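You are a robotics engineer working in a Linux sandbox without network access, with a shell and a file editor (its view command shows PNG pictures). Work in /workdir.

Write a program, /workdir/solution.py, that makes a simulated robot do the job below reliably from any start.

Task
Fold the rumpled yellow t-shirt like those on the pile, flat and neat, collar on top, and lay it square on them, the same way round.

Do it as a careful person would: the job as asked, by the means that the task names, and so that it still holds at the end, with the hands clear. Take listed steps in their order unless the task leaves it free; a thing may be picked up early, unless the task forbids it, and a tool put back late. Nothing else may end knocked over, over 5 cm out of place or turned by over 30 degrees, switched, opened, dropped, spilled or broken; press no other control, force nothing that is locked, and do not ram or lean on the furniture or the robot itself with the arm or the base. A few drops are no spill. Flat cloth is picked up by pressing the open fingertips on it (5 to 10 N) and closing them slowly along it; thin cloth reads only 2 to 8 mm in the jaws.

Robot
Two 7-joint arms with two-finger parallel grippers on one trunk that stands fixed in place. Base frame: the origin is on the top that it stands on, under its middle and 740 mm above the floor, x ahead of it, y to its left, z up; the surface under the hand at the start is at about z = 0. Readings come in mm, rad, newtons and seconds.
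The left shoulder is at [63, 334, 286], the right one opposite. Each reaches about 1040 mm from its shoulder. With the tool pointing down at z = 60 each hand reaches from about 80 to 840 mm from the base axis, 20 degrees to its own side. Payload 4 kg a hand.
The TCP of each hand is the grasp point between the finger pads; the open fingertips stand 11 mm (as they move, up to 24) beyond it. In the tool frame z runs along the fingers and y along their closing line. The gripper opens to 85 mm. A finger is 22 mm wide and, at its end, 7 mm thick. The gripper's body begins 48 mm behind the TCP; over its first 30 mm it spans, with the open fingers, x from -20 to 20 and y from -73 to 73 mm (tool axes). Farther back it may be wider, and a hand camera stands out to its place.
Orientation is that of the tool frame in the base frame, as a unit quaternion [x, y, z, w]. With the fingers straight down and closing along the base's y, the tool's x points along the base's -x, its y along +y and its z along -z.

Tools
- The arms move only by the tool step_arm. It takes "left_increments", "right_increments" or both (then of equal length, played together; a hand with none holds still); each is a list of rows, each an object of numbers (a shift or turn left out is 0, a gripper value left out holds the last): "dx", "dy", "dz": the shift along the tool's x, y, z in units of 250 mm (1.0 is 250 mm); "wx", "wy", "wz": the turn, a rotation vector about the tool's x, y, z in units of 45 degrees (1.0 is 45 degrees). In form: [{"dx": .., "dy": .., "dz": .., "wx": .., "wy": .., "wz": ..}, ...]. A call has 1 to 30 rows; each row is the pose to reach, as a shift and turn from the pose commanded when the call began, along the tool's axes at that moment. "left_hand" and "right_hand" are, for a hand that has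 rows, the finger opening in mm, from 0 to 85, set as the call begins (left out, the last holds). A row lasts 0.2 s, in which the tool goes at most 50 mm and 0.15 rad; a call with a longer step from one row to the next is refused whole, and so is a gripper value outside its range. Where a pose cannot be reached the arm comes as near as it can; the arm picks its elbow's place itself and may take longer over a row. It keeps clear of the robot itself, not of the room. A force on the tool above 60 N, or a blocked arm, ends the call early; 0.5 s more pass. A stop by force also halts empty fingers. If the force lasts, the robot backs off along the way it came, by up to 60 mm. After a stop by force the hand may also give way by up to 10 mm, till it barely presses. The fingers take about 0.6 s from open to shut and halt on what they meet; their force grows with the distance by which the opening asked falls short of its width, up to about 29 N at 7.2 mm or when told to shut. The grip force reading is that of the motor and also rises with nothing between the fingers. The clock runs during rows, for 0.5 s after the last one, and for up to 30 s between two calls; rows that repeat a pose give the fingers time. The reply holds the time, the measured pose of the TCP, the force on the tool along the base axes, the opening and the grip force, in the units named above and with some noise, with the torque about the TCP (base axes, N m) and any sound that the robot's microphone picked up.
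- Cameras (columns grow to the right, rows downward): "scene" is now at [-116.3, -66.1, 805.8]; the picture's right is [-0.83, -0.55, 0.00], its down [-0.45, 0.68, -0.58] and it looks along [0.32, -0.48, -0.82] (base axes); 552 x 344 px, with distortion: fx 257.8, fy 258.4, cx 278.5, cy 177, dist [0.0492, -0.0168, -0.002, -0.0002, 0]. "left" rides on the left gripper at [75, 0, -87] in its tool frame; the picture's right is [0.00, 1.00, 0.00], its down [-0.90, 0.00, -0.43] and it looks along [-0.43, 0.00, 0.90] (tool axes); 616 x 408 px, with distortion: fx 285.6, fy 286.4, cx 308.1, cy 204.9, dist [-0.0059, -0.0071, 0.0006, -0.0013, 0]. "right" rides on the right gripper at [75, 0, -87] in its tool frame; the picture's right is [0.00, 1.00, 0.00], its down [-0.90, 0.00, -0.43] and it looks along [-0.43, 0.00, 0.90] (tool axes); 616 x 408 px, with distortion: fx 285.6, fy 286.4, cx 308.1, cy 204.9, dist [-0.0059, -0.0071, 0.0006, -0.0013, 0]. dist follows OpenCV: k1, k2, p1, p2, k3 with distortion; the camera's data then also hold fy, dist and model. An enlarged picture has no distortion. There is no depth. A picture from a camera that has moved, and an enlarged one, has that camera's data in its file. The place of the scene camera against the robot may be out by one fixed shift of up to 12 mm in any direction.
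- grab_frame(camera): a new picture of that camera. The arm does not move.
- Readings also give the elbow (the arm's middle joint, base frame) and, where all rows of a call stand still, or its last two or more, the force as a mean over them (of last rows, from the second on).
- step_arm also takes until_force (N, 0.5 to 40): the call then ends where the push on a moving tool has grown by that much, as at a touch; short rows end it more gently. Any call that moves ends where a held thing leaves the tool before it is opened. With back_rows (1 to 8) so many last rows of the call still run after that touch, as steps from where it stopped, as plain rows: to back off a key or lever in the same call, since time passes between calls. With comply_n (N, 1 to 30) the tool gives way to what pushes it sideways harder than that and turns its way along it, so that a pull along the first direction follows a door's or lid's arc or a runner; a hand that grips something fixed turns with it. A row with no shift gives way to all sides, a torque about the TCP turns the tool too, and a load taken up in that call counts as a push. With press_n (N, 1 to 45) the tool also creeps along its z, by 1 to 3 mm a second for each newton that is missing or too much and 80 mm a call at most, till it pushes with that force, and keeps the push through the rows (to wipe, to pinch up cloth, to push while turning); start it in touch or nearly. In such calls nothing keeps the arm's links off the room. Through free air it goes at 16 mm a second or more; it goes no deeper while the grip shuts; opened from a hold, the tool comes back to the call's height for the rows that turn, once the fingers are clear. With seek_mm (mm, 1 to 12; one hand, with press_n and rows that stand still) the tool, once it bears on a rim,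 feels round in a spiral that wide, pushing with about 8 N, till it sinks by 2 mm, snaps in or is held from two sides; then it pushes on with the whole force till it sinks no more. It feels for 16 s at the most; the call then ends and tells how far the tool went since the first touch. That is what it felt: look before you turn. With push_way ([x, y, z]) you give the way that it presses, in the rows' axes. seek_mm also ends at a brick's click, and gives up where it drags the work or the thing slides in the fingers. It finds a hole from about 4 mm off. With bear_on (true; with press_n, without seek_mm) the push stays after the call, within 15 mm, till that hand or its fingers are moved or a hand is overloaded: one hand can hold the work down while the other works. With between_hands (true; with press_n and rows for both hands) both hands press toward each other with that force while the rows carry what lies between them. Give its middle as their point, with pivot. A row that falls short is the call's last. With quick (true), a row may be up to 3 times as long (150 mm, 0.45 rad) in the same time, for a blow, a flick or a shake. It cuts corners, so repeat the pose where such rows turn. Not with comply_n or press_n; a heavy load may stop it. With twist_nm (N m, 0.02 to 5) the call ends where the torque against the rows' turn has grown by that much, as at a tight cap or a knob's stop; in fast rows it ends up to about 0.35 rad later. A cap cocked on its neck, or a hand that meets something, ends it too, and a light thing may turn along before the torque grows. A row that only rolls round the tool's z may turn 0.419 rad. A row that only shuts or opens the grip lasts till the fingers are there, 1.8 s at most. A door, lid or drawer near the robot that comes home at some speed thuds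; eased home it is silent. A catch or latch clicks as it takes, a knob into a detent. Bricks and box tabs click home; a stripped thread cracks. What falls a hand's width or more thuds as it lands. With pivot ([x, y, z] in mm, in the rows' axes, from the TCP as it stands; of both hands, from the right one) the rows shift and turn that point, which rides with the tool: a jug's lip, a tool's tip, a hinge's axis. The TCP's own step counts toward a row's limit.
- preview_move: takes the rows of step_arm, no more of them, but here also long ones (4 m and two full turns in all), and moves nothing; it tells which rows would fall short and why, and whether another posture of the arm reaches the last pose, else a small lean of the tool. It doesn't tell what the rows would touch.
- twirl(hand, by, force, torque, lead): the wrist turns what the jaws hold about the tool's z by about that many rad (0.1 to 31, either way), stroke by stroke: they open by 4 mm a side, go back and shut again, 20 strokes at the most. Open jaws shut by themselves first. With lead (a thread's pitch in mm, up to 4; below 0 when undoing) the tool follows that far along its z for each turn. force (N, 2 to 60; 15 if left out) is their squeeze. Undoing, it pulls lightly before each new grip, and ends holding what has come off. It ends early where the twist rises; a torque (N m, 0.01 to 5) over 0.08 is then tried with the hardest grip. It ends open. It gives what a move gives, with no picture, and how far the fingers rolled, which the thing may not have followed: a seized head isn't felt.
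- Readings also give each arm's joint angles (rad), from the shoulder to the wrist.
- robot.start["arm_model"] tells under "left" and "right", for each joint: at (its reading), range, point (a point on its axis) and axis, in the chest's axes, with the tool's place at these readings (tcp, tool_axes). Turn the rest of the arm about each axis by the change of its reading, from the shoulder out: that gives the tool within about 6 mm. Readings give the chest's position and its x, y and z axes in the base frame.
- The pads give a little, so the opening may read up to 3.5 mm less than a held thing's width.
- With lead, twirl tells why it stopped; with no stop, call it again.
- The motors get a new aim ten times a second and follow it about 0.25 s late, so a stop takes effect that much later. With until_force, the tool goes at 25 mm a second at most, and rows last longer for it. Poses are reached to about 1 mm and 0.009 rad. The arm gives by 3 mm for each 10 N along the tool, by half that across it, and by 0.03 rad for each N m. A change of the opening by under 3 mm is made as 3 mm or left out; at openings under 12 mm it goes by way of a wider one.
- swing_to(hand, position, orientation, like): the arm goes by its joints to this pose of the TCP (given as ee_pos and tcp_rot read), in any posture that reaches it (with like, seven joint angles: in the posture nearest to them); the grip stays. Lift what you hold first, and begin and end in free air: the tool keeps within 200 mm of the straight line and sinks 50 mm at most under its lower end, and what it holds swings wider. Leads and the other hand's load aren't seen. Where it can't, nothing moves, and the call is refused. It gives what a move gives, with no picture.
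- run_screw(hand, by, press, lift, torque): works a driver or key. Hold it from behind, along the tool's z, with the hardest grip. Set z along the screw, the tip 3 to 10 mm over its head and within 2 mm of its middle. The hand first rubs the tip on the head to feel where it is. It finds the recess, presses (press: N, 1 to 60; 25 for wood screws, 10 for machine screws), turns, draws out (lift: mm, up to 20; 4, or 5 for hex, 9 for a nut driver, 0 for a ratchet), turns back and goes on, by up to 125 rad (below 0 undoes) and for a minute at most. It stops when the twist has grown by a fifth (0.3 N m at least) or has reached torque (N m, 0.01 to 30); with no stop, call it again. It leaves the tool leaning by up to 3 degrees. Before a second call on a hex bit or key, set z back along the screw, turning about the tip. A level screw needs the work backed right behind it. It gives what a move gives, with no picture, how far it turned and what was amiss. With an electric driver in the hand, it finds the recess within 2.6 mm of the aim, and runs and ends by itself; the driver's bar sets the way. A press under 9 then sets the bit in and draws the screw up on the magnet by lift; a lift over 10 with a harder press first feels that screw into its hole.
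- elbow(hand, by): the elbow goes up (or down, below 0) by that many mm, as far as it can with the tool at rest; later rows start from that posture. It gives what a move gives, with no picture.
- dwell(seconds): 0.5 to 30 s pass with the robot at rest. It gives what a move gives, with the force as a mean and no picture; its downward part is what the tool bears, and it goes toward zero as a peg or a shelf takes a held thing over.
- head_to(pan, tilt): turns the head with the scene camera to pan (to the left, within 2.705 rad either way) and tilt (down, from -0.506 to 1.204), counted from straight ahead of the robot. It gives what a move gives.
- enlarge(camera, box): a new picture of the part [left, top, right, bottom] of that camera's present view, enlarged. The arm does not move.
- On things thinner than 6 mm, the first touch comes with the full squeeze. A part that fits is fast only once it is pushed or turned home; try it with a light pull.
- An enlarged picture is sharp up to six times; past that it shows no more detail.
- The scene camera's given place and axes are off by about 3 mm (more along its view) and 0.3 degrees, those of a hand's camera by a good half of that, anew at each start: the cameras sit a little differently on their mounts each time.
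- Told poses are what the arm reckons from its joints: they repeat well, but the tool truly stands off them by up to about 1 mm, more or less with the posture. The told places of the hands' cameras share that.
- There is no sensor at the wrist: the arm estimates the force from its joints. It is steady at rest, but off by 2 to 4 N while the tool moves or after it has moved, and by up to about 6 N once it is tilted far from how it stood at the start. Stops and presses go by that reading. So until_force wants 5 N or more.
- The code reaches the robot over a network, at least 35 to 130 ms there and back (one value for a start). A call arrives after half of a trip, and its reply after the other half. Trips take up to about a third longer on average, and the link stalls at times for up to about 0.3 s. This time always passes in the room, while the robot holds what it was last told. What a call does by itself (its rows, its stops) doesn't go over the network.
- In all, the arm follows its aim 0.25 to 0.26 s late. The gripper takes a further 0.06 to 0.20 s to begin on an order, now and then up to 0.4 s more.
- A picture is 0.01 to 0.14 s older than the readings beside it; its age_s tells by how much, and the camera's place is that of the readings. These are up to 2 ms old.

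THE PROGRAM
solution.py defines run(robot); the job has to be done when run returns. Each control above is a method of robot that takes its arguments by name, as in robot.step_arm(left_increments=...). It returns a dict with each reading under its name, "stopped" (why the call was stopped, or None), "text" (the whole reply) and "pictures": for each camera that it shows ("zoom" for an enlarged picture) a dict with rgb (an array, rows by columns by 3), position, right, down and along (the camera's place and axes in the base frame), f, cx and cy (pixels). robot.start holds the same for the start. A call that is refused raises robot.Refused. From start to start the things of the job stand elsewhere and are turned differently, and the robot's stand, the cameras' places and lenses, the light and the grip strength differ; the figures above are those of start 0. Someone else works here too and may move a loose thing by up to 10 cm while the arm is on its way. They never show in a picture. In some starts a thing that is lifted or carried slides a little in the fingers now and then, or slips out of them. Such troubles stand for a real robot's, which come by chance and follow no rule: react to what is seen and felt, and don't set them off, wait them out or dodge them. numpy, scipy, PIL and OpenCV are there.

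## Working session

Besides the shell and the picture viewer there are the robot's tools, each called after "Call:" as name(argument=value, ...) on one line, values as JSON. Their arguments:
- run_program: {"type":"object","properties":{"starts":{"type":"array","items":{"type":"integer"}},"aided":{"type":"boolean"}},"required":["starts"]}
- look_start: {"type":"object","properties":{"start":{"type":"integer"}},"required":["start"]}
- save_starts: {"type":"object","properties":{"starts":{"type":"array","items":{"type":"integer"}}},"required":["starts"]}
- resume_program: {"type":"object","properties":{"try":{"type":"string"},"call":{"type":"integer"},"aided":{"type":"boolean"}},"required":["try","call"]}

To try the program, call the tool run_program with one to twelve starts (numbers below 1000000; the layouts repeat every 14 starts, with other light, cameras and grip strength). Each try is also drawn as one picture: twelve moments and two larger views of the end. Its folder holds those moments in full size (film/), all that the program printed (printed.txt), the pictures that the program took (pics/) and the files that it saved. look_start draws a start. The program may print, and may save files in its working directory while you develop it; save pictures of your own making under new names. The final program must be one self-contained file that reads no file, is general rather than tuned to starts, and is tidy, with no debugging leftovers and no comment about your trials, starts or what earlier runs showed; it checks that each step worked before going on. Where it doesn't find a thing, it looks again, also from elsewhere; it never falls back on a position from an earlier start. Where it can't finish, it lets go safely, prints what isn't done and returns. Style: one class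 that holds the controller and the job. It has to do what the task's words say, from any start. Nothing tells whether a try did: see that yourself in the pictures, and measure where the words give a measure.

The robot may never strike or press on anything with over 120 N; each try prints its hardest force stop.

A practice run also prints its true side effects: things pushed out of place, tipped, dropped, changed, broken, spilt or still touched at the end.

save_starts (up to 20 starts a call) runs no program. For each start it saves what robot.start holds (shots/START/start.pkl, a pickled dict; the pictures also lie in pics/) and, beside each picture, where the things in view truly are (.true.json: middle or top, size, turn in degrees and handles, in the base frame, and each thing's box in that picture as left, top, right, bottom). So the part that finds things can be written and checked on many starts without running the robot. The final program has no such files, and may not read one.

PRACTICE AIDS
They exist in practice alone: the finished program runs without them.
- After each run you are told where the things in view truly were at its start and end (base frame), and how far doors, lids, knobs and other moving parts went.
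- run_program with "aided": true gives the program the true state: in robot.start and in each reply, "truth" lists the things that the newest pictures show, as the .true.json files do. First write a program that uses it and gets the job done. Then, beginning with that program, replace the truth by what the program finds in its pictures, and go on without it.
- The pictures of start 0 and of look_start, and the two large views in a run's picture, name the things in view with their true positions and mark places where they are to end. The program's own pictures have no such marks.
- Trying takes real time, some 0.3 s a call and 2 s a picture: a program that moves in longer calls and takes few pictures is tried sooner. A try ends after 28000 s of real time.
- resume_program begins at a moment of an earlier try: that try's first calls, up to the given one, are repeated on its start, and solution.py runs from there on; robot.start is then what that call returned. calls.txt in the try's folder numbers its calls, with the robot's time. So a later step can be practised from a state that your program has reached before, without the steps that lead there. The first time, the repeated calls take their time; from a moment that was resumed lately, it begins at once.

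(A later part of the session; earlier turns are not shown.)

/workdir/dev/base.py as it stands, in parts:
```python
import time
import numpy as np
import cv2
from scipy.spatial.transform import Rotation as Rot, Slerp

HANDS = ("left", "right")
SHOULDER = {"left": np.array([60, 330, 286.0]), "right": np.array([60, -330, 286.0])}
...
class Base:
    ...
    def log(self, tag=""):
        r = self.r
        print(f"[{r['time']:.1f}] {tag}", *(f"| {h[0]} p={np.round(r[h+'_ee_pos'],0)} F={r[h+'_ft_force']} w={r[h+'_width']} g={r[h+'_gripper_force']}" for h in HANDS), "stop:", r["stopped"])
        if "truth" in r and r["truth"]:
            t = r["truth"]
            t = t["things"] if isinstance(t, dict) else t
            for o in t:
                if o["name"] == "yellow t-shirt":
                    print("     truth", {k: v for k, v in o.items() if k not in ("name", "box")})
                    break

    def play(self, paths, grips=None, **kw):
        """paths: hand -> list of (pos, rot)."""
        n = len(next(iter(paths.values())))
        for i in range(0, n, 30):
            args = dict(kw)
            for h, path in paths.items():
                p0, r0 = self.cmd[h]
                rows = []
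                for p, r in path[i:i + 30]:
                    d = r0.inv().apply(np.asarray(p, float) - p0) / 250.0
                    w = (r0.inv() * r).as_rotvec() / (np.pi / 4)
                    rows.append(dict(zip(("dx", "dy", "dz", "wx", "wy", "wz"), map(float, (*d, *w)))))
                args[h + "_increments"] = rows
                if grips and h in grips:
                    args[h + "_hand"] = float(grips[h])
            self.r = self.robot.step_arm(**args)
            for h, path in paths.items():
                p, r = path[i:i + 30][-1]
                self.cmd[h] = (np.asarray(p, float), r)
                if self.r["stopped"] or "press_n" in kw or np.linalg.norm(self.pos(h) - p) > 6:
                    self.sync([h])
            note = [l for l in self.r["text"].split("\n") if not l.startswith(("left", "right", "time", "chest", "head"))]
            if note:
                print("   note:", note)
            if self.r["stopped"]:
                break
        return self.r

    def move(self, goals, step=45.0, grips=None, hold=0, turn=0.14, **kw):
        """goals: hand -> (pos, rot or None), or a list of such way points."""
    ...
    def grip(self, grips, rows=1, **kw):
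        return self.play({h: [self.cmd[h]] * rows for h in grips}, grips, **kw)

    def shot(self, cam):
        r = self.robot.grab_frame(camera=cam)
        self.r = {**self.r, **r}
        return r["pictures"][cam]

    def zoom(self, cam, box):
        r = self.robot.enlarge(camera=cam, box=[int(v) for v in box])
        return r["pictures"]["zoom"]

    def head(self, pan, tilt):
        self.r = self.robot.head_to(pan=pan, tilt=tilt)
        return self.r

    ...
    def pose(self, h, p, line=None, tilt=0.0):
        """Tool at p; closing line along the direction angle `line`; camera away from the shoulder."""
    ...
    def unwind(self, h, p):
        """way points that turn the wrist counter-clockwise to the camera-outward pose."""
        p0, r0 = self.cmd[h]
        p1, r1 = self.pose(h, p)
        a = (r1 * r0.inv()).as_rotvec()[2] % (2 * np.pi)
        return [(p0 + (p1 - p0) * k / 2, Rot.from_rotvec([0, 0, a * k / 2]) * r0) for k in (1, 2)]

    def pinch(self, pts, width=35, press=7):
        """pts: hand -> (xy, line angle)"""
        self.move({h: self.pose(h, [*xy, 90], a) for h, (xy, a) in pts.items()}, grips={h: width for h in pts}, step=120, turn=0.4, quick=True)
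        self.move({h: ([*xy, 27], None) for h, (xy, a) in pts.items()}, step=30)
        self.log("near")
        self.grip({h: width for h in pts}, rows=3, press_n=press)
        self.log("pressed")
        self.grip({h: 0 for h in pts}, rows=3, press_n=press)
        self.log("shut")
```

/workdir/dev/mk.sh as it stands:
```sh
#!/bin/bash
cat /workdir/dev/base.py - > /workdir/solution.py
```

View /workdir/runs/004_start8/film.png

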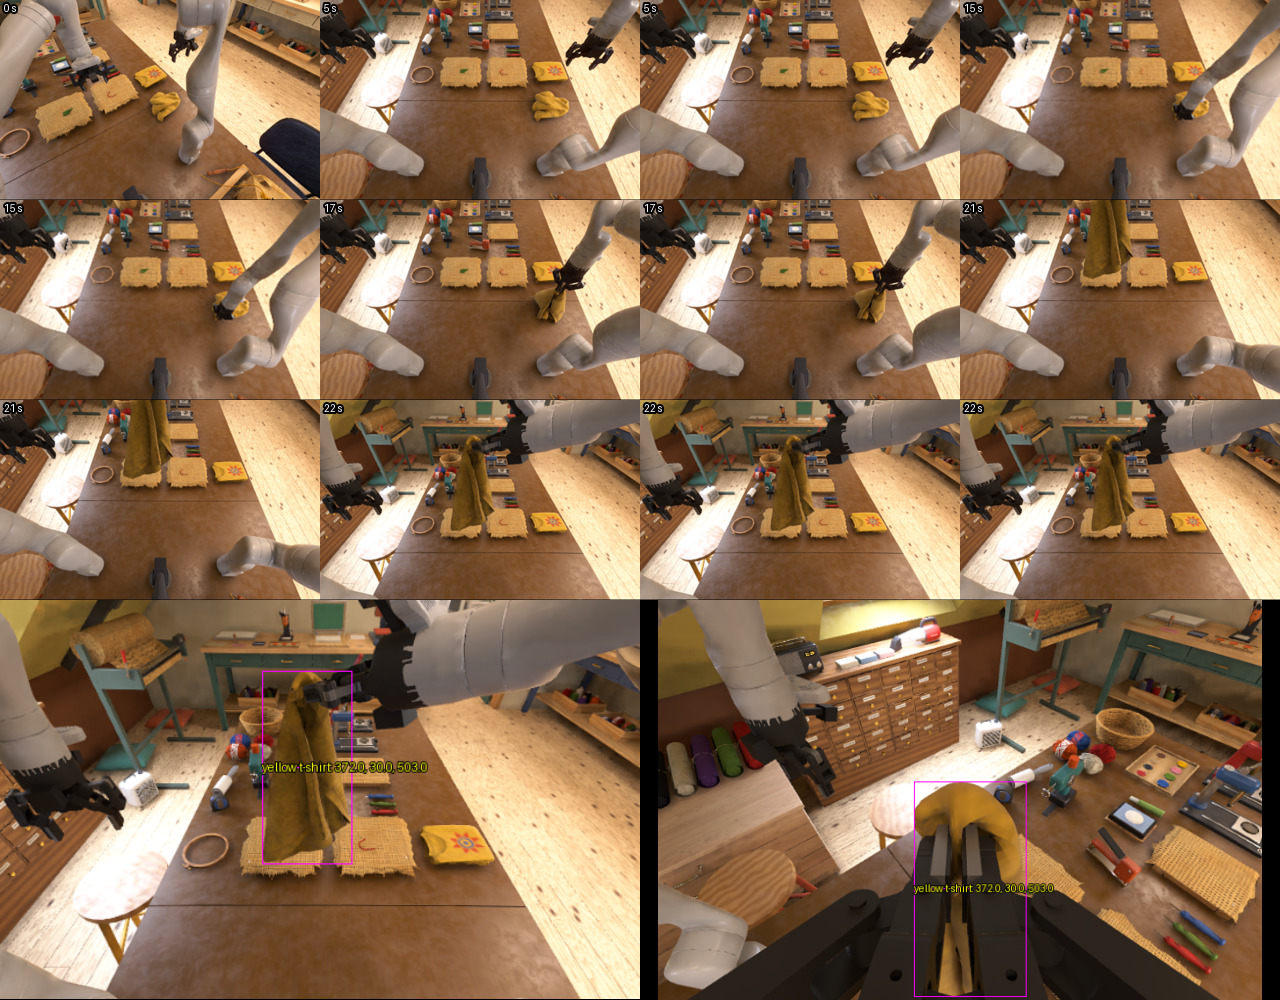

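```bash
cd /workdir && python3 - <<'EOF'
import pickle, numpy as np
np.set_printoptions(precision=2, suppress=True, linewidth=200)
for s in range(14):
    d=pickle.load(open(f'shots/{s}/start.pkl','rb'))
    print(s, np.array(d['left_ee_pos']), np.array(d['left_joint angles']), np.array(d['right_ee_pos']), np.array(d['right_joint angles']), d['pictures']['scene']['position'], d['head pan, tilt'], d['pictures']['scene']['f'], d['pictures']['left']['f'])
EOF
python3 - <<'EOF'
s=open('/workdir/dev/base.py').read()
s=s.replace('import time\n','''import time
LOG = open("log.txt", "w")
def print(*a):
    LOG.write(" ".join(str(x) for x in a) + "\\n"); LOG.flush()
''')
s=s.replace('''if not l.startswith(("left", "right", "time", "chest", "head"))]''','''if not l.startswith(("left_", "right_", "time", "chest", "head", "left joints", "right joints"))]''')
s=s.replace('''print("     truth", {k: v for k, v in o.items() if k not in ("name", "box")})''','''print("     truth", np.array(o["own_corners"], int).tolist(), np.array(o["neck"], int).tolist(), o["lies_open"], o["top_z"])''')
s=s.replace('''        a = (r1 * r0.inv()).as_rotvec()[2] % (2 * np.pi)
''','''        a = (r1 * r0.inv()).as_rotvec()[2]
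        j7 = self.r[h + "_joint angles"][6] * (1 if h == "left" else -1)
        a += 2 * np.pi * np.round((j7 - a) / (2 * np.pi))
''')
s=s.replace('''        self.log("shut")
''','''        self.grip({h: 0 for h in pts}, rows=2)
        self.log("shut")
''')
open('/workdir/dev/base.py','w').write(s)
EOF
cat > /workdir/dev/viz.py <<'EOF'
import json, sys, glob, os, numpy as np, cv2
def load(p):
    p=p[:-4] if p.endswith('.png') else p
    c=json.load(open(p+'.json')); c['rgb']=cv2.imread(p+'.png')[:,:,::-1].copy()
    return c
def project(c,P):
    R=np.array([c['right'],c['down'],c['along']],float)
    q=(np.asarray(P,float)-np.array(c['position']))@R.T
    z=np.maximum(q[...,2],1e-3)
    x,y=q[...,0]/z,q[...,1]/z
    k1,k2,p1,p2,k3=c.get('dist',[0]*5)
    r2=np.minimum(x*x+y*y,2.5); g=1+k1*r2+k2*r2*r2+k3*r2**3
    xd=x*g+2*p1*x*y+p2*(r2+2*x*x); yd=y*g+p1*(r2+2*y*y)+2*p2*x*y
    return np.stack([c['f']*xd+c['cx'],c.get('fy',c['f'])*yd+c['cy']],-1)
def ortho(c,x0,x1,y0,y1,z=5,res=1.0,grid=True):
    xs=np.arange(x1,x0,-res); ys=np.arange(y1,y0,-res)
    X,Y=np.meshgrid(xs,ys,indexing='ij')
    uv=project(c,np.stack([X,Y,np.full_like(X,z)],-1)).astype(np.float32)
    im=cv2.remap(c['rgb'],uv[...,0],uv[...,1],cv2.INTER_CUBIC)
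    if grid:
        for x in range(int(np.ceil(x0/100))*100,int(x1),100):
            r=int((x1-x)/res); im[r:r+1,::4]=255; cv2.putText(im,str(x),(2,r-2),0,0.4,(255,255,255))
        for y in range(int(np.ceil(y0/100))*100,int(y1),100):
            r=int((y1-y)/res); im[::4,r:r+1]=255; cv2.putText(im,str(y),(r+2,10),0,0.4,(255,255,255))
    return im
def sheet(ims,cols,out,labels=None):
    h=max(i.shape[0] for i in ims); w=max(i.shape[1] for i in ims)
    S=np.zeros((h*((len(ims)+cols-1)//cols),w*cols,3),np.uint8)
    for k,i in enumerate(ims):
        r,c=divmod(k,cols); S[r*h:r*h+i.shape[0],c*w:c*w+i.shape[1]]=i
        if labels: cv2.putText(S,labels[k],(c*w+4,r*h+h-6),0,0.5,(0,255,255),1)
    cv2.imwrite(out,S[:,:,::-1])
if __name__=='__main__':
    fs=sorted(f for d in sys.argv[3:] for f in glob.glob(d))
    sc=float(sys.argv[2])
    sheet([cv2.resize(cv2.imread(f)[:,:,::-1],None,fx=sc,fy=sc,interpolation=cv2.INTER_AREA) for f in fs],int(sys.argv[1]),'/workdir/v/s.png',[f.replace('runs/','').replace('pics/','')[:-4] for f in fs])
EOF
cd /workdir; dev/mk.sh <<'EOF'

def run(robot):
    b = Base(robot)
    h = "right"
    b.head(0, 1.1)
    b.move({h: [b.pose(h, [330, 180, 430], tilt=0.3), b.pose(h, [330, 120, 330]), b.pose(h, [330, -220, 50])]})
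    b.log("laid")
    b.grip({h: 50})
    b.move({h: ([330, -220, 150], None)})
    b.move({h: b.pose(h, [330, -450, 400]), "left": b.pose("left", [330, 0, 400], 0.0)}, step=120, turn=0.4, quick=True)
    b.shot("left")
    b.move({"left": b.pose("left", [330, 450, 400])}, step=120, turn=0.4, quick=True)
    b.shot("scene")
    b.zoom("scene", [160, 80, 400, 260])
    b.log("end")
EOF
```

```text
0 [541.4 -49.1 288.8] [ 0.69  0.79  0.06  0.73 -0.04  1.62  2.5 ] [ 378.3 -500.5  355.5] [-0.01  0.12  0.56  1.59 -0.06  1.45 -2.57] [-116.3  -66.1  805.8] [-0.988, 0.956] 257.8 285.6
1 [457.9 -40.5 364.9] [ 0.64  0.6  -0.24  0.86  0.14  1.7   2.31] [ 371.8 -570.   321.6] [-0.38  0.21  0.35  1.59 -0.07  1.36 -2.4 ] [-97.5 -29.6 795.7] [-0.442, 1.093] 262.0 285.6
2 [472.2 533.3 327.4] [-0.13  0.38  0.51  1.36 -0.18  1.45 -2.52] [373.6  42.4 264.6] [0.87 0.46 0.   1.41 0.   1.28 2.27] [-73.8  29.1 822.3] [0.325, 0.764] 275.9 285.6
3 [420.7 455.1 336.6] [ 0.08  0.18  0.52  1.58 -0.09  1.4  -2.7 ] [375.5  24.3 264.5] [ 0.83  0.43 -0.01  1.45  0.01  1.26  2.3 ] [-79.5  31.4 815.1] [0.374, 0.845] 268.2 285.6
4 [452.4 -83.9 268.8] [ 0.9   0.66  0.18  1.04 -0.12  1.45  2.4 ] [ 408.  -600.1  347.4] [-0.35  0.32  0.45  1.37 -0.14  1.49 -2.35] [-81.9 -46.6 822.3] [-0.538, 0.764] 225.8 285.6
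5 [418.7 469.5 311.6] [ 0.49  0.3   1.15  1.66 -0.28  1.37 -2.44] [376.1   3.6 351.2] [ 0.82  0.35  0.02  1.28 -0.01  1.51  2.34] [-103.9   57.5  807.1] [0.798, 0.941] 239.8 285.6
6 [459.2 -27.4 364.6] [ 0.63  0.57 -0.21  0.91  0.11  1.67  2.34] [ 457.9 -519.5  361. ] [ 0.15  0.38  0.91  1.34 -0.3   1.56 -2.41] [-121.6  -76.4  813.8] [-1.105, 0.86] 260.0 285.6
7 [373.  506.7 323.3] [-0.11  0.13  0.47  1.68 -0.06  1.35 -2.55] [371.6  60.  280.7] [ 0.91  0.47  0.02  1.32 -0.01  1.35  2.26] [-70.6  36.9 833.8] [0.391, 0.641] 239.4 285.6
8 [453.1 -82.6 353.2] [ 0.87  0.66  0.17  0.78 -0.11  1.71  2.39] [ 413.5 -527.6  338.2] [-0.02  0.25  0.65  1.52 -0.15  1.43 -2.46] [-92.  -47.1 810. ] [-0.606, 0.904] 257.7 285.6
9 [370.  -73.2 339. ] [ 0.88  0.48 -0.07  1.12  0.03  1.54  2.2 ] [ 395.8 -539.6  295.1] [-0.14  0.24  0.53  1.65 -0.13  1.28 -2.44] [-95.1 -45.6 806. ] [-0.613, 0.955] 245.6 285.6
10 [459.7 -13.  365.3] [ 0.76  0.53  0.12  0.96 -0.06  1.66  2.47] [ 375.6 -546.3  333.3] [-0.23  0.18  0.45  1.59 -0.08  1.39 -2.45] [-114.2  -59.9  801.6] [-0.918, 1.011] 275.3 285.6
11 [459.8 -11.4 365. ] [0.7  0.53 0.   0.96 0.   1.65 2.44] [ 427.5 -490.9  289.7] [ 0.15  0.28  0.74  1.66 -0.19  1.28 -2.51] [-87.6 -54.6 821.7] [-0.646, 0.771] 282.9 285.6
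12 [455.3 -63.4 365.7] [ 0.83  0.62  0.13  0.79 -0.08  1.73  2.4 ] [ 402.1 -581.3  337.8] [-0.36  0.27  0.38  1.45 -0.1   1.44 -2.4 ] [-86.6 -43.9 813.9] [-0.539, 0.86] 274.4 285.6
13 [337.7 518.4 365.4] [-0.33  0.05  0.29  1.62 -0.01  1.47 -2.52] [371.4  57.3 263.6] [ 0.9   0.48  0.02  1.37 -0.01  1.29  2.26] [-78.5  31.5 816.6] [0.368, 0.827] 230.9 285.6
```

Call:
resume_program(try="runs/004_start8", call=14, aided=true)

```text
start 8: the program ran to its end; ended at 37 s after 9 calls; force stops 0; side effects: none; picture: runs/005_start8/film.png
truly, at the start (base frame, mm): yellow t-shirt middle [404.0, -424.0, 26.0], its own corners (two of the hem, then the upper outer ends) [[386.0, -417.0, 1.0], [420.0, -475.0, 1.0], [442.0, -511.0, 5.0], [339.0, -350.0, 1.0]], the middle of its top edge [404.0, -539.0, 1.0], 24% lying open; heart practice frame middle [681.0, -186.0, 25.0], turned 90.0 degrees; folded yellow t-shirt middle [682.0, -485.0, 31.0], turned 1.0 degrees; folded yellow t-shirt middle [689.0, -474.0, 10.0], turned -1.0 degrees; leaf practice frame middle [678.0, 140.0, 25.0], turned 90.0 degrees
truly, at the end (base frame, mm): yellow t-shirt middle [356.0, -10.0, 16.0], its own corners (two of the hem, then the upper outer ends) [[328.0, -22.0, 2.0], [333.0, 202.0, 9.0], [418.0, 95.0, 1.0], [340.0, -216.0, 8.0]], the middle of its top edge [366.0, -61.0, 4.0], 39% lying open
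```

```bash
cd /workdir; cat runs/005_start8/log.txt; ls runs/005_start8/pics; python3 dev/viz.py 3 1 'runs/005_start8/pics/*[1-9]_*.png'
```

```text
[29.3] laid | l p=[330. 420. 450.] F=[0.7, -0.6, 0.4] w=85.1 g=0.2 | r p=[ 329. -218.   49.] F=[1.2, 1.1, 0.7] w=3.9 g=25.8 stop: None
     truth [[328, -22, 1], [333, 202, 9], [418, 95, 1], [339, -218, 7]] [366, -61, 4] 0.38 54.0
[36.6] end | l p=[331. 449. 400.] F=[-0.2, -0.8, 0.0] w=85.1 g=0.1 | r p=[ 331. -448.  399.] F=[-0.1, 1.9, -0.3] w=49.9 g=0.1 stop: None
     truth [[328, -22, 2], [333, 202, 9], [418, 95, 1], [340, -216, 8]] [366, -61, 4] 0.39 52.0
018_scene.json
018_scene.png
025_left.json
025_left.png
028_scene.json
028_scene.png
029_zoom.json
029_zoom.png
```

View /workdir/v/s.png

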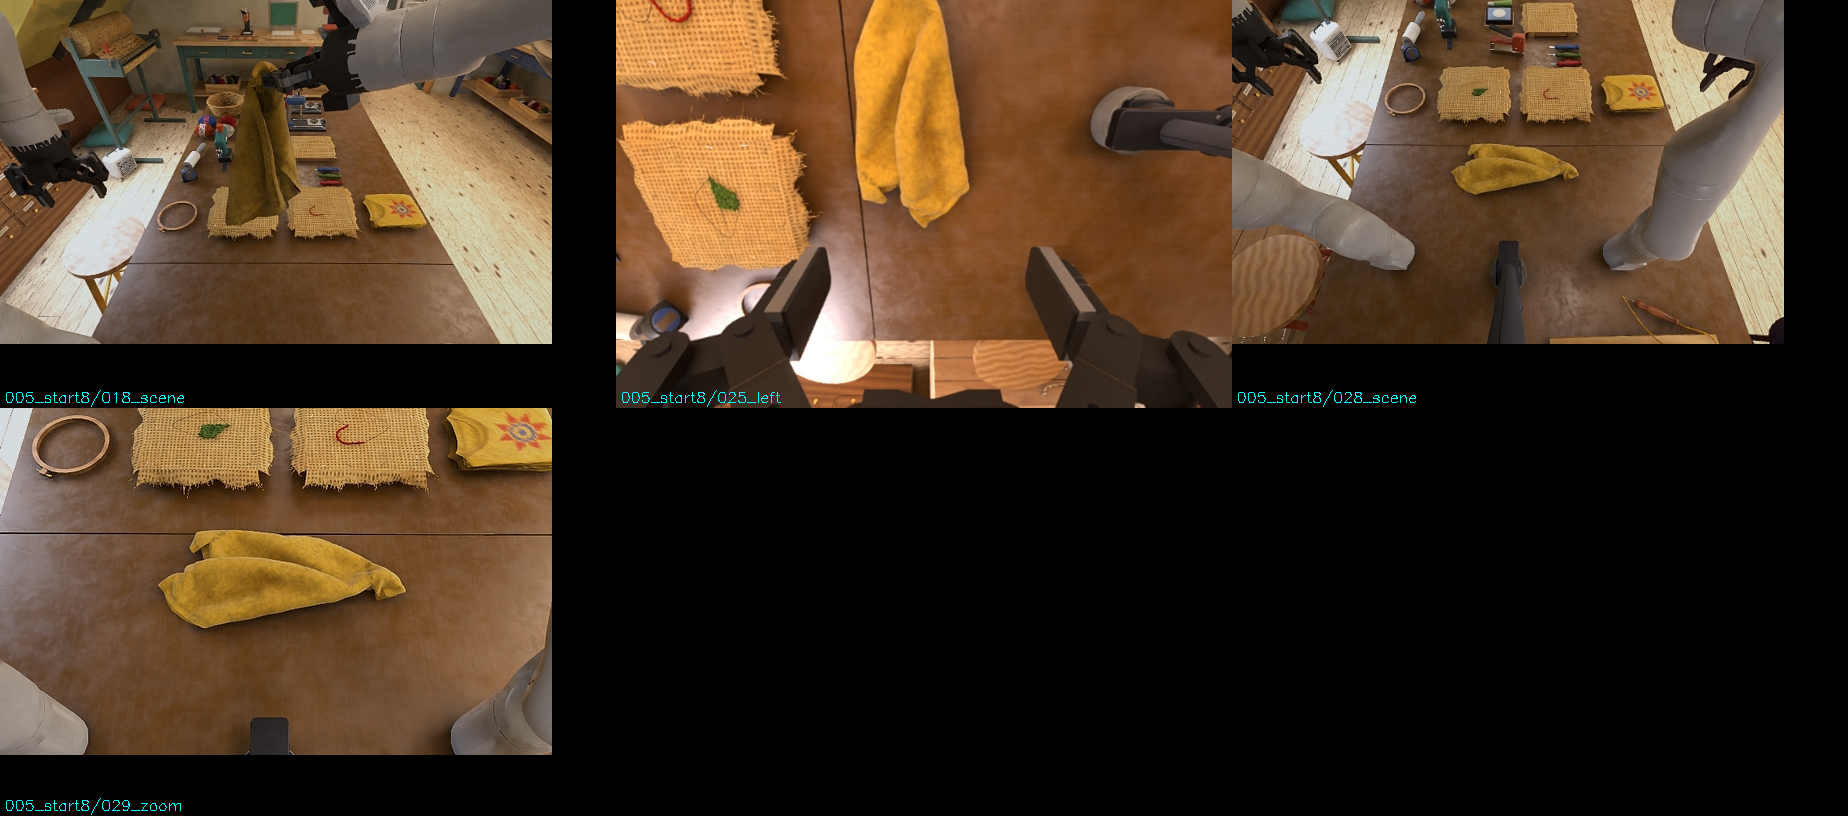

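```bash
cd /workdir; dev/mk.sh <<'EOF'

def run(robot):
    b = Base(robot)
    b.pinch({"left": ([333, 188], 0.0), "right": ([342, -205], 0.0)})
    b.move({"left": [([333, 188, 200], None), ([230, 195, 400], None)], "right": [([342, -205, 200], None), ([230, -195, 400], None)]}, hold=2)
    b.log("up")
    b.shot("scene")
    b.move({"left": [([200, 195, 250], None), ([450, 195, 45], None)], "right": [([200, -195, 250], None), ([450, -195, 45], None)]})
    b.log("laid")
    b.grip({"left": 50, "right": 50})
    b.move({"left": [([450, 195, 150], None), b.pose("left", [330, 480, 400])], "right": [([450, -195, 150], None), b.pose("right", [330, -480, 400])]}, step=120, turn=0.4, quick=True)
    b.zoom("scene", [160, 80, 400, 260])
    b.shot("scene")
    b.log("end")
EOF
```

```text
(no output)
```

Call:
resume_program(try="runs/005_start8", call=23, aided=true)

```text
start 8: the program ran to its end; ended at 58 s after 12 calls; force stops 0; side effects: none; picture: runs/006_start8/film.png
truly, at the start (base frame, mm): yellow t-shirt middle [404.0, -424.0, 26.0], its own corners (two of the hem, then the upper outer ends) [[386.0, -417.0, 1.0], [420.0, -475.0, 1.0], [442.0, -511.0, 5.0], [339.0, -350.0, 1.0]], the middle of its top edge [404.0, -539.0, 1.0], 24% lying open; heart practice frame middle [681.0, -186.0, 25.0], turned 90.0 degrees; folded yellow t-shirt middle [682.0, -485.0, 31.0], turned 1.0 degrees; folded yellow t-shirt middle [689.0, -474.0, 10.0], turned -1.0 degrees; leaf practice frame middle [678.0, 140.0, 25.0], turned 90.0 degrees
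truly, at the end (base frame, mm): yellow t-shirt middle [361.0, -32.0, 11.0], its own corners (two of the hem, then the upper outer ends) [[238.0, -12.0, 25.0], [442.0, 214.0, 10.0], [254.0, 62.0, 1.0], [455.0, -203.0, 5.0]], the middle of its top edge [281.0, -162.0, 14.0], 49% lying open
```

```bash
cd /workdir; tail -3 runs/005_start8/calls.txt; cat runs/006_start8/log.txt; ls runs/006_start8/pics; python3 dev/viz.py 2 1 'runs/006_start8/pics/*[1-9]_*.png'
```

```text
21 36.6 s step_arm
22 36.7 s grab_frame
23 36.8 s enlarge
[41.0] near | l p=[332. 189.  27.] F=[-0.9, -1.3, 0.8] w=34.7 g=0.1 | r p=[ 344. -206.   28.] F=[1.3, 0.7, 3.1] w=35.2 g=0.0 stop: None
     truth [[328, -22, 1], [337, 204, 3], [418, 95, 1], [341, -214, 1]] [366, -61, 4] 0.39 52.0
[42.2] pressed | l p=[332. 188.  25.] F=[-0.2, 0.9, 6.6] w=34.7 g=0.5 | r p=[ 344. -206.   27.] F=[1.5, 0.7, 6.7] w=35.2 g=0.2 stop: None
     truth [[328, -22, 1], [337, 204, 2], [418, 95, 1], [341, -214, 1]] [366, -61, 4] 0.39 52.0
[45.5] shut | l p=[332. 188.  27.] F=[-1.2, 0.7, 7.2] w=2.1 g=25.0 | r p=[ 343. -206.   28.] F=[-0.6, 2.0, 6.5] w=6.4 g=20.3 stop: None
     truth [[328, -22, 1], [330, 205, 4], [418, 95, 1], [346, -215, 0]] [365, -62, 4] 0.37 52.0
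[48.7] up | l p=[230. 195. 398.] F=[-0.3, -1.0, 0.9] w=2.1 g=24.2 | r p=[ 230. -194.  398.] F=[1.6, 0.5, -0.2] w=6.0 g=19.0 stop: None
     truth [[209, -23, 178], [230, 212, 375], [272, 64, 76], [231, -202, 365]] [225, -132, 198] 0.2 401.0
[52.9] laid | l p=[450. 196.  43.] F=[-0.4, -0.5, 1.1] w=2.1 g=24.9 | r p=[ 450. -195.   44.] F=[1.1, 1.1, 0.6] w=6.0 g=18.9 stop: None
     truth [[238, -12, 25], [449, 212, 20], [254, 62, 1], [452, -203, 12]] [282, -162, 14] 0.48 47.0
[57.3] end | l p=[330. 480. 399.] F=[-1.4, -1.5, 0.1] w=49.7 g=0.0 | r p=[ 329. -478.  400.] F=[0.7, 1.1, 0.4] w=50.4 g=0.0 stop: None
     truth [[238, -12, 25], [442, 214, 10], [254, 62, 1], [455, -203, 5]] [281, -162, 14] 0.49 41.0
031_zoom.json
031_zoom.png
040_scene.json
040_scene.png
045_zoom.json
045_zoom.png
046_scene.json
046_scene.png
```

View /workdir/v/s.png

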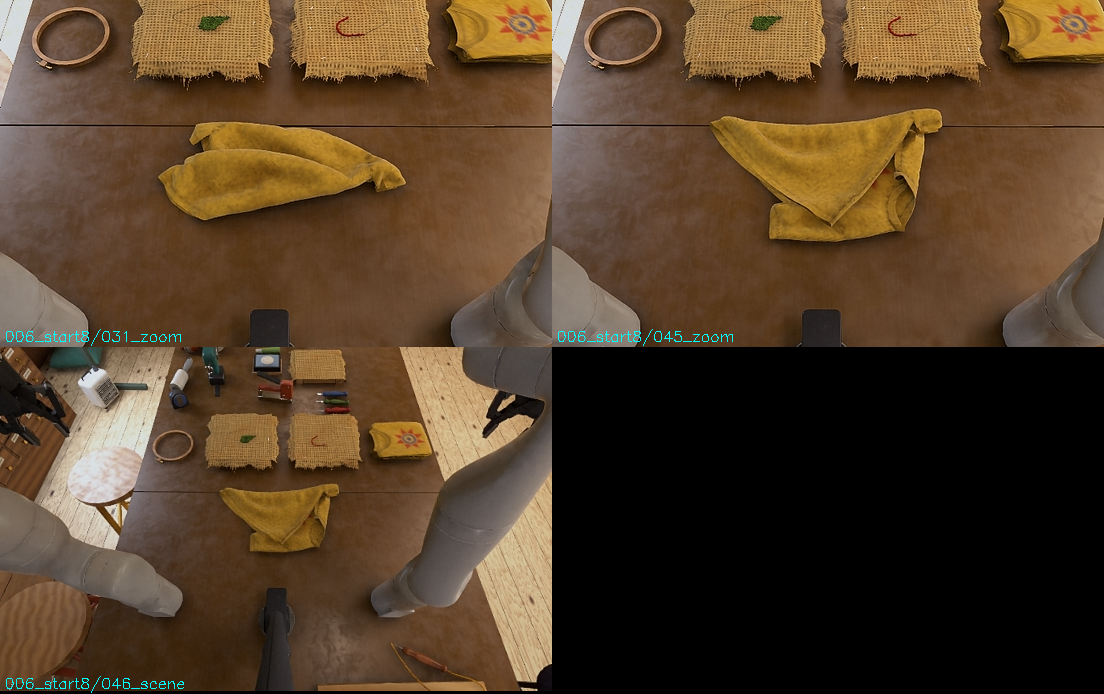

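```bash
cd /workdir; dev/mk.sh <<'EOF'

def run(robot):
    b = Base(robot)
    b.move({"right": b.pose("right", [256, -10, 90], np.pi / 2)}, grips={"right": 45}, step=120, turn=0.4, quick=True)
    b.move({"right": ([256, -10, 34], None)})
    b.shot("right")
    b.grip({"right": 0})
    b.log("shut")
    b.move({"right": ([330, -40, 130], None)})
    b.log("lift")
    b.pinch({"left": ([432, 200], -0.6)})
    b.move({"left": [([400, 200, 150], None), b.pose("left", [430, 145, 450], 0)], "right": [([400, -80, 150], None), b.pose("right", [430, -145, 450], 0)]}, hold=2)
    b.log("up")
    b.shot("scene")
    b.move({"left": [([490, 145, 370], None), ([130, 145, 45], None)], "right": [([490, -145, 370], None), ([130, -145, 45], None)]})
    b.log("laid")
    b.grip({"left": 50, "right": 50})
    b.move({"left": [([130, 145, 150], None), b.pose("left", [330, 480, 400])], "right": [([130, -145, 150], None), b.pose("right", [330, -480, 400])]}, step=120, turn=0.4, quick=True)
    b.zoom("scene", [160, 80, 400, 260])
    b.log("end")
EOF
```

```text
(no output)
```

Call:
resume_program(try="runs/006_start8", call=35, aided=true)

```text
start 8: the program ran to its end; ended at 88 s after 16 calls; force stops 0; side effects: none; picture: runs/007_start8/film.png
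truly, at the start (base frame, mm): yellow t-shirt middle [404.0, -424.0, 26.0], its own corners (two of the hem, then the upper outer ends) [[386.0, -417.0, 1.0], [420.0, -475.0, 1.0], [442.0, -511.0, 5.0], [339.0, -350.0, 1.0]], the middle of its top edge [404.0, -539.0, 1.0], 24% lying open; heart practice frame middle [681.0, -186.0, 25.0], turned 90.0 degrees; folded yellow t-shirt middle [682.0, -485.0, 31.0], turned 1.0 degrees; folded yellow t-shirt middle [689.0, -474.0, 10.0], turned -1.0 degrees; leaf practice frame middle [678.0, 140.0, 25.0], turned 90.0 degrees
truly, at the end (base frame, mm): yellow t-shirt middle [368.0, -117.0, 24.0], its own corners (two of the hem, then the upper outer ends) [[156.0, -163.0, 9.0], [430.0, -122.0, 30.0], [318.0, -33.0, 2.0], [470.0, -49.0, 1.0]], the middle of its top edge [439.0, -146.0, 5.0], 24% lying open
```

```bash
cd /workdir; tail -3 runs/007_start8/calls.txt; cat runs/007_start8/log.txt; python3 dev/viz.py 2 1 'runs/007_start8/pics/*[1-9]_*.png'
```

```text
49 82.9 s step_arm
50 88.0 s step_arm
51 88.0 s enlarge
[64.2] shut | l p=[330. 480. 398.] F=[0.0, -1.6, -0.7] w=49.7 g=0.0 | r p=[254. -11.  34.] F=[0.2, 0.6, 1.3] w=3.2 g=25.8 stop: None
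     truth [[240, -11, 25], [428, 221, 3], [255, 61, 1], [453, -202, 8]] [280, -161, 13] 0.49 43.0
[65.3] lift | l p=[330. 480. 398.] F=[0.0, -1.7, -0.6] w=49.7 g=0.1 | r p=[328. -41. 130.] F=[0.3, 0.7, -0.8] w=3.2 g=25.8 stop: None
     truth [[313, -41, 121], [369, 203, 10], [255, 61, 1], [455, -202, 6]] [281, -162, 14] 0.48 121.0
[68.4] near | l p=[433. 201.  26.] F=[-1.2, -1.3, 0.8] w=34.7 g=0.1 | r p=[328. -40. 130.] F=[1.1, 0.2, 0.2] w=3.2 g=26.0 stop: None
     truth [[313, -41, 121], [369, 203, 10], [255, 61, 1], [455, -202, 6]] [281, -162, 14] 0.48 121.0
[69.6] pressed | l p=[434. 200.  23.] F=[-1.6, -1.5, 9.5] w=35.2 g=0.6 | r p=[328. -40. 130.] F=[1.4, 0.3, 0.3] w=3.2 g=25.8 stop: None
     truth [[313, -41, 121], [369, 203, 10], [255, 61, 1], [455, -202, 6]] [281, -162, 14] 0.48 121.0
[72.3] shut | l p=[434. 202.  24.] F=[-2.3, -0.7, 8.3] w=0.0 g=20.5 | r p=[328. -40. 130.] F=[1.1, 0.4, 0.3] w=3.2 g=25.8 stop: None
     truth [[313, -41, 121], [369, 203, 10], [255, 61, 1], [455, -202, 6]] [281, -162, 14] 0.48 121.0
[77.7] up | l p=[431. 143. 447.] F=[-1.1, -0.8, -0.1] w=0.0 g=21.5 | r p=[ 430. -145.  450.] F=[0.3, 2.9, -1.2] w=3.2 g=25.5 stop: None
     truth [[430, -160, 440], [425, -108, 148], [344, -35, 1], [464, -60, 117]] [473, -155, 16] 0.14 440.0
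   note: ['left hand out of reach, approached as far as the arm can: row 13 (row 13: joint 4 at its end (1 is at the shoulder); short by 8.0 mm and 0.0 rad)', 'right hand out of reach, approached as far as the arm can: row 13 (row 13: joint 4 at its end (1 is at the shoulder); short by 8.0 mm and 0.0 rad)']
[81.7] laid | l p=[169. 144.  79.] F=[-1.1, 0.4, 0.4] w=0.0 g=21.3 | r p=[ 168. -146.   80.] F=[0.7, 1.2, -0.2] w=3.2 g=25.8 stop: None
     truth [[169, -160, 70], [428, -122, 31], [318, -33, 3], [470, -50, 1]] [439, -146, 5] 0.24 70.0
[88.0] end | l p=[329. 480. 400.] F=[-1.3, -0.3, 0.3] w=50.8 g=0.0 | r p=[ 330. -480.  401.] F=[0.1, 1.7, 0.7] w=49.9 g=0.0 stop: None
     truth [[156, -163, 9], [430, -122, 30], [318, -33, 2], [470, -49, 1]] [439, -146, 5] 0.24 65.0
```

View /workdir/v/s.png

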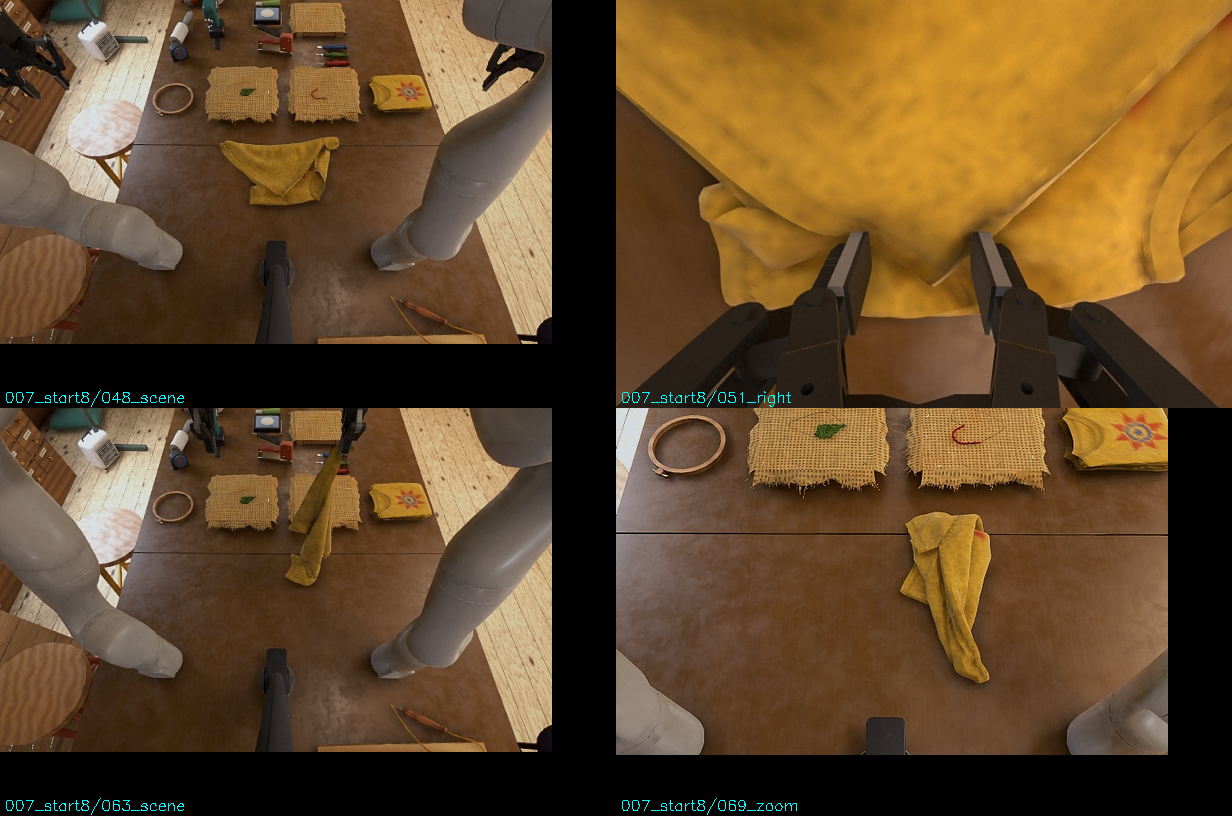

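```bash
cd /workdir; dev/mk.sh <<'EOF'

def run(robot):
    b = Base(robot)
    b.pinch({"left": ([432, 200], -0.6)})
    b.move({"right": b.pose("right", [256, -10, 90], np.pi / 2)}, grips={"right": 45}, step=120, turn=0.4, quick=True)
    b.move({"right": ([256, -10, 34], None)})
    b.grip({"right": 0})
    b.log("shut")
    b.move({"left": [([420, 195, 120], None), b.pose("left", [400, 140, 450], np.pi/2)], "right": [([280, -30, 120], None), b.pose("right", [400, -140, 450], np.pi/2)]}, hold=2)
    b.log("up")
    b.shot("scene")
    b.move({"left": [([520, 140, 400], None), ([170, 140, 45], None)], "right": [([520, -140, 400], None), ([170, -140, 45], None)]})
    b.log("laid")
    b.grip({"left": 50, "right": 50})
    b.move({"left": [([170, 140, 150], None), b.pose("left", [330, 480, 400])], "right": [([170, -140, 150], None), b.pose("right", [330, -480, 400])]}, step=120, turn=0.4, quick=True)
    b.zoom("scene", [160, 80, 400, 260])
    b.log("end")
EOF
```

```text
(no output)
```

Call:
resume_program(try="runs/006_start8", call=35, aided=true)

```text
start 8: the program ran to its end; ended at 95 s after 14 calls; force stops 0; side effects: none; picture: runs/008_start8/film.png
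truly, at the start (base frame, mm): yellow t-shirt middle [404.0, -424.0, 26.0], its own corners (two of the hem, then the upper outer ends) [[386.0, -417.0, 1.0], [420.0, -475.0, 1.0], [442.0, -511.0, 5.0], [339.0, -350.0, 1.0]], the middle of its top edge [404.0, -539.0, 1.0], 24% lying open; heart practice frame middle [681.0, -186.0, 25.0], turned 90.0 degrees; folded yellow t-shirt middle [682.0, -485.0, 31.0], turned 1.0 degrees; folded yellow t-shirt middle [689.0, -474.0, 10.0], turned -1.0 degrees; leaf practice frame middle [678.0, 140.0, 25.0], turned 90.0 degrees
truly, at the end (base frame, mm): yellow t-shirt middle [350.0, 7.0, 7.0], its own corners (two of the hem, then the upper outer ends) [[138.0, -131.0, 12.0], [150.0, 155.0, 29.0], [484.0, 145.0, 28.0], [464.0, -210.0, 14.0]], the middle of its top edge [423.0, 0.0, 2.0], 76% lying open
```

```bash
cd /workdir; tail -1 runs/008_start8/calls.txt; cat runs/008_start8/log.txt; python3 dev/viz.py 3 1 'runs/008_start8/pics/*[1-9]_*.png' 'runs/008_start8/pics/*[1-9]0_*.png'
```

```text
49 94.7 s enlarge
[60.4] near | l p=[433. 201.  27.] F=[0.0, -0.2, 3.2] w=34.7 g=0.1 | r p=[ 329. -479.  399.] F=[1.2, 1.7, 0.3] w=50.4 g=0.0 stop: None
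     truth [[238, -12, 25], [439, 217, 9], [254, 62, 1], [455, -203, 5]] [281, -162, 14] 0.5 41.0
[61.6] pressed | l p=[433. 201.  26.] F=[-0.3, 0.2, 5.7] w=34.7 g=0.0 | r p=[ 329. -479.  399.] F=[1.3, 1.7, 0.4] w=50.4 g=0.3 stop: None
     truth [[238, -12, 25], [439, 218, 7], [254, 62, 1], [455, -203, 5]] [281, -162, 14] 0.5 41.0
[64.1] shut | l p=[435. 200.  27.] F=[-0.4, -2.0, 6.7] w=2.8 g=25.5 | r p=[ 329. -479.  399.] F=[1.2, 1.8, 0.3] w=50.4 g=0.0 stop: None
     truth [[239, -12, 26], [441, 213, 9], [254, 62, 1], [455, -203, 5]] [281, -162, 14] 0.49 41.0
[75.8] shut | l p=[434. 200.  27.] F=[0.6, -2.8, 7.1] w=2.8 g=25.7 | r p=[255. -10.  35.] F=[-0.6, 0.4, 1.3] w=3.9 g=2.8 stop: None
     truth [[242, -11, 23], [441, 213, 9], [254, 62, 1], [454, -202, 8]] [280, -161, 13] 0.49 42.0
[79.2] up | l p=[398. 138. 446.] F=[-0.1, -3.1, -1.1] w=2.8 g=25.7 | r p=[ 400. -140.  450.] F=[0.3, 4.2, 0.4] w=4.8 g=4.6 stop: None
     truth [[386, -141, 438], [412, 139, 428], [403, 179, 85], [457, -213, 112]] [417, -16, 22] 0.14 438.0
   note: ['left hand out of reach, approached as far as the arm can: row 15 (row 15: joint 4 at its end (1 is at the shoulder); short by 9.0 mm and 0.0 rad)', 'right hand out of reach, approached as far as the arm can: row 15 (row 15: joint 4 at its end (1 is at the shoulder); short by 16.0 mm and 0.0 rad)']
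[88.4] laid | l p=[174. 140.  47.] F=[1.9, -0.7, 0.8] w=2.8 g=25.8 | r p=[ 180. -140.   57.] F=[-0.3, 1.2, -1.1] w=2.3 g=25.6 stop: None
     truth [[166, -140, 44], [189, 142, 29], [484, 145, 28], [464, -210, 14]] [423, 0, 2] 0.74 44.0
[94.7] end | l p=[336. 478. 405.] F=[-0.9, -0.8, 1.8] w=50.4 g=0.1 | r p=[ 330. -482.  398.] F=[0.2, 1.8, 0.2] w=49.9 g=0.1 stop: None
     truth [[138, -131, 12], [150, 155, 29], [484, 145, 28], [464, -210, 14]] [423, 0, 2] 0.76 36.0
```

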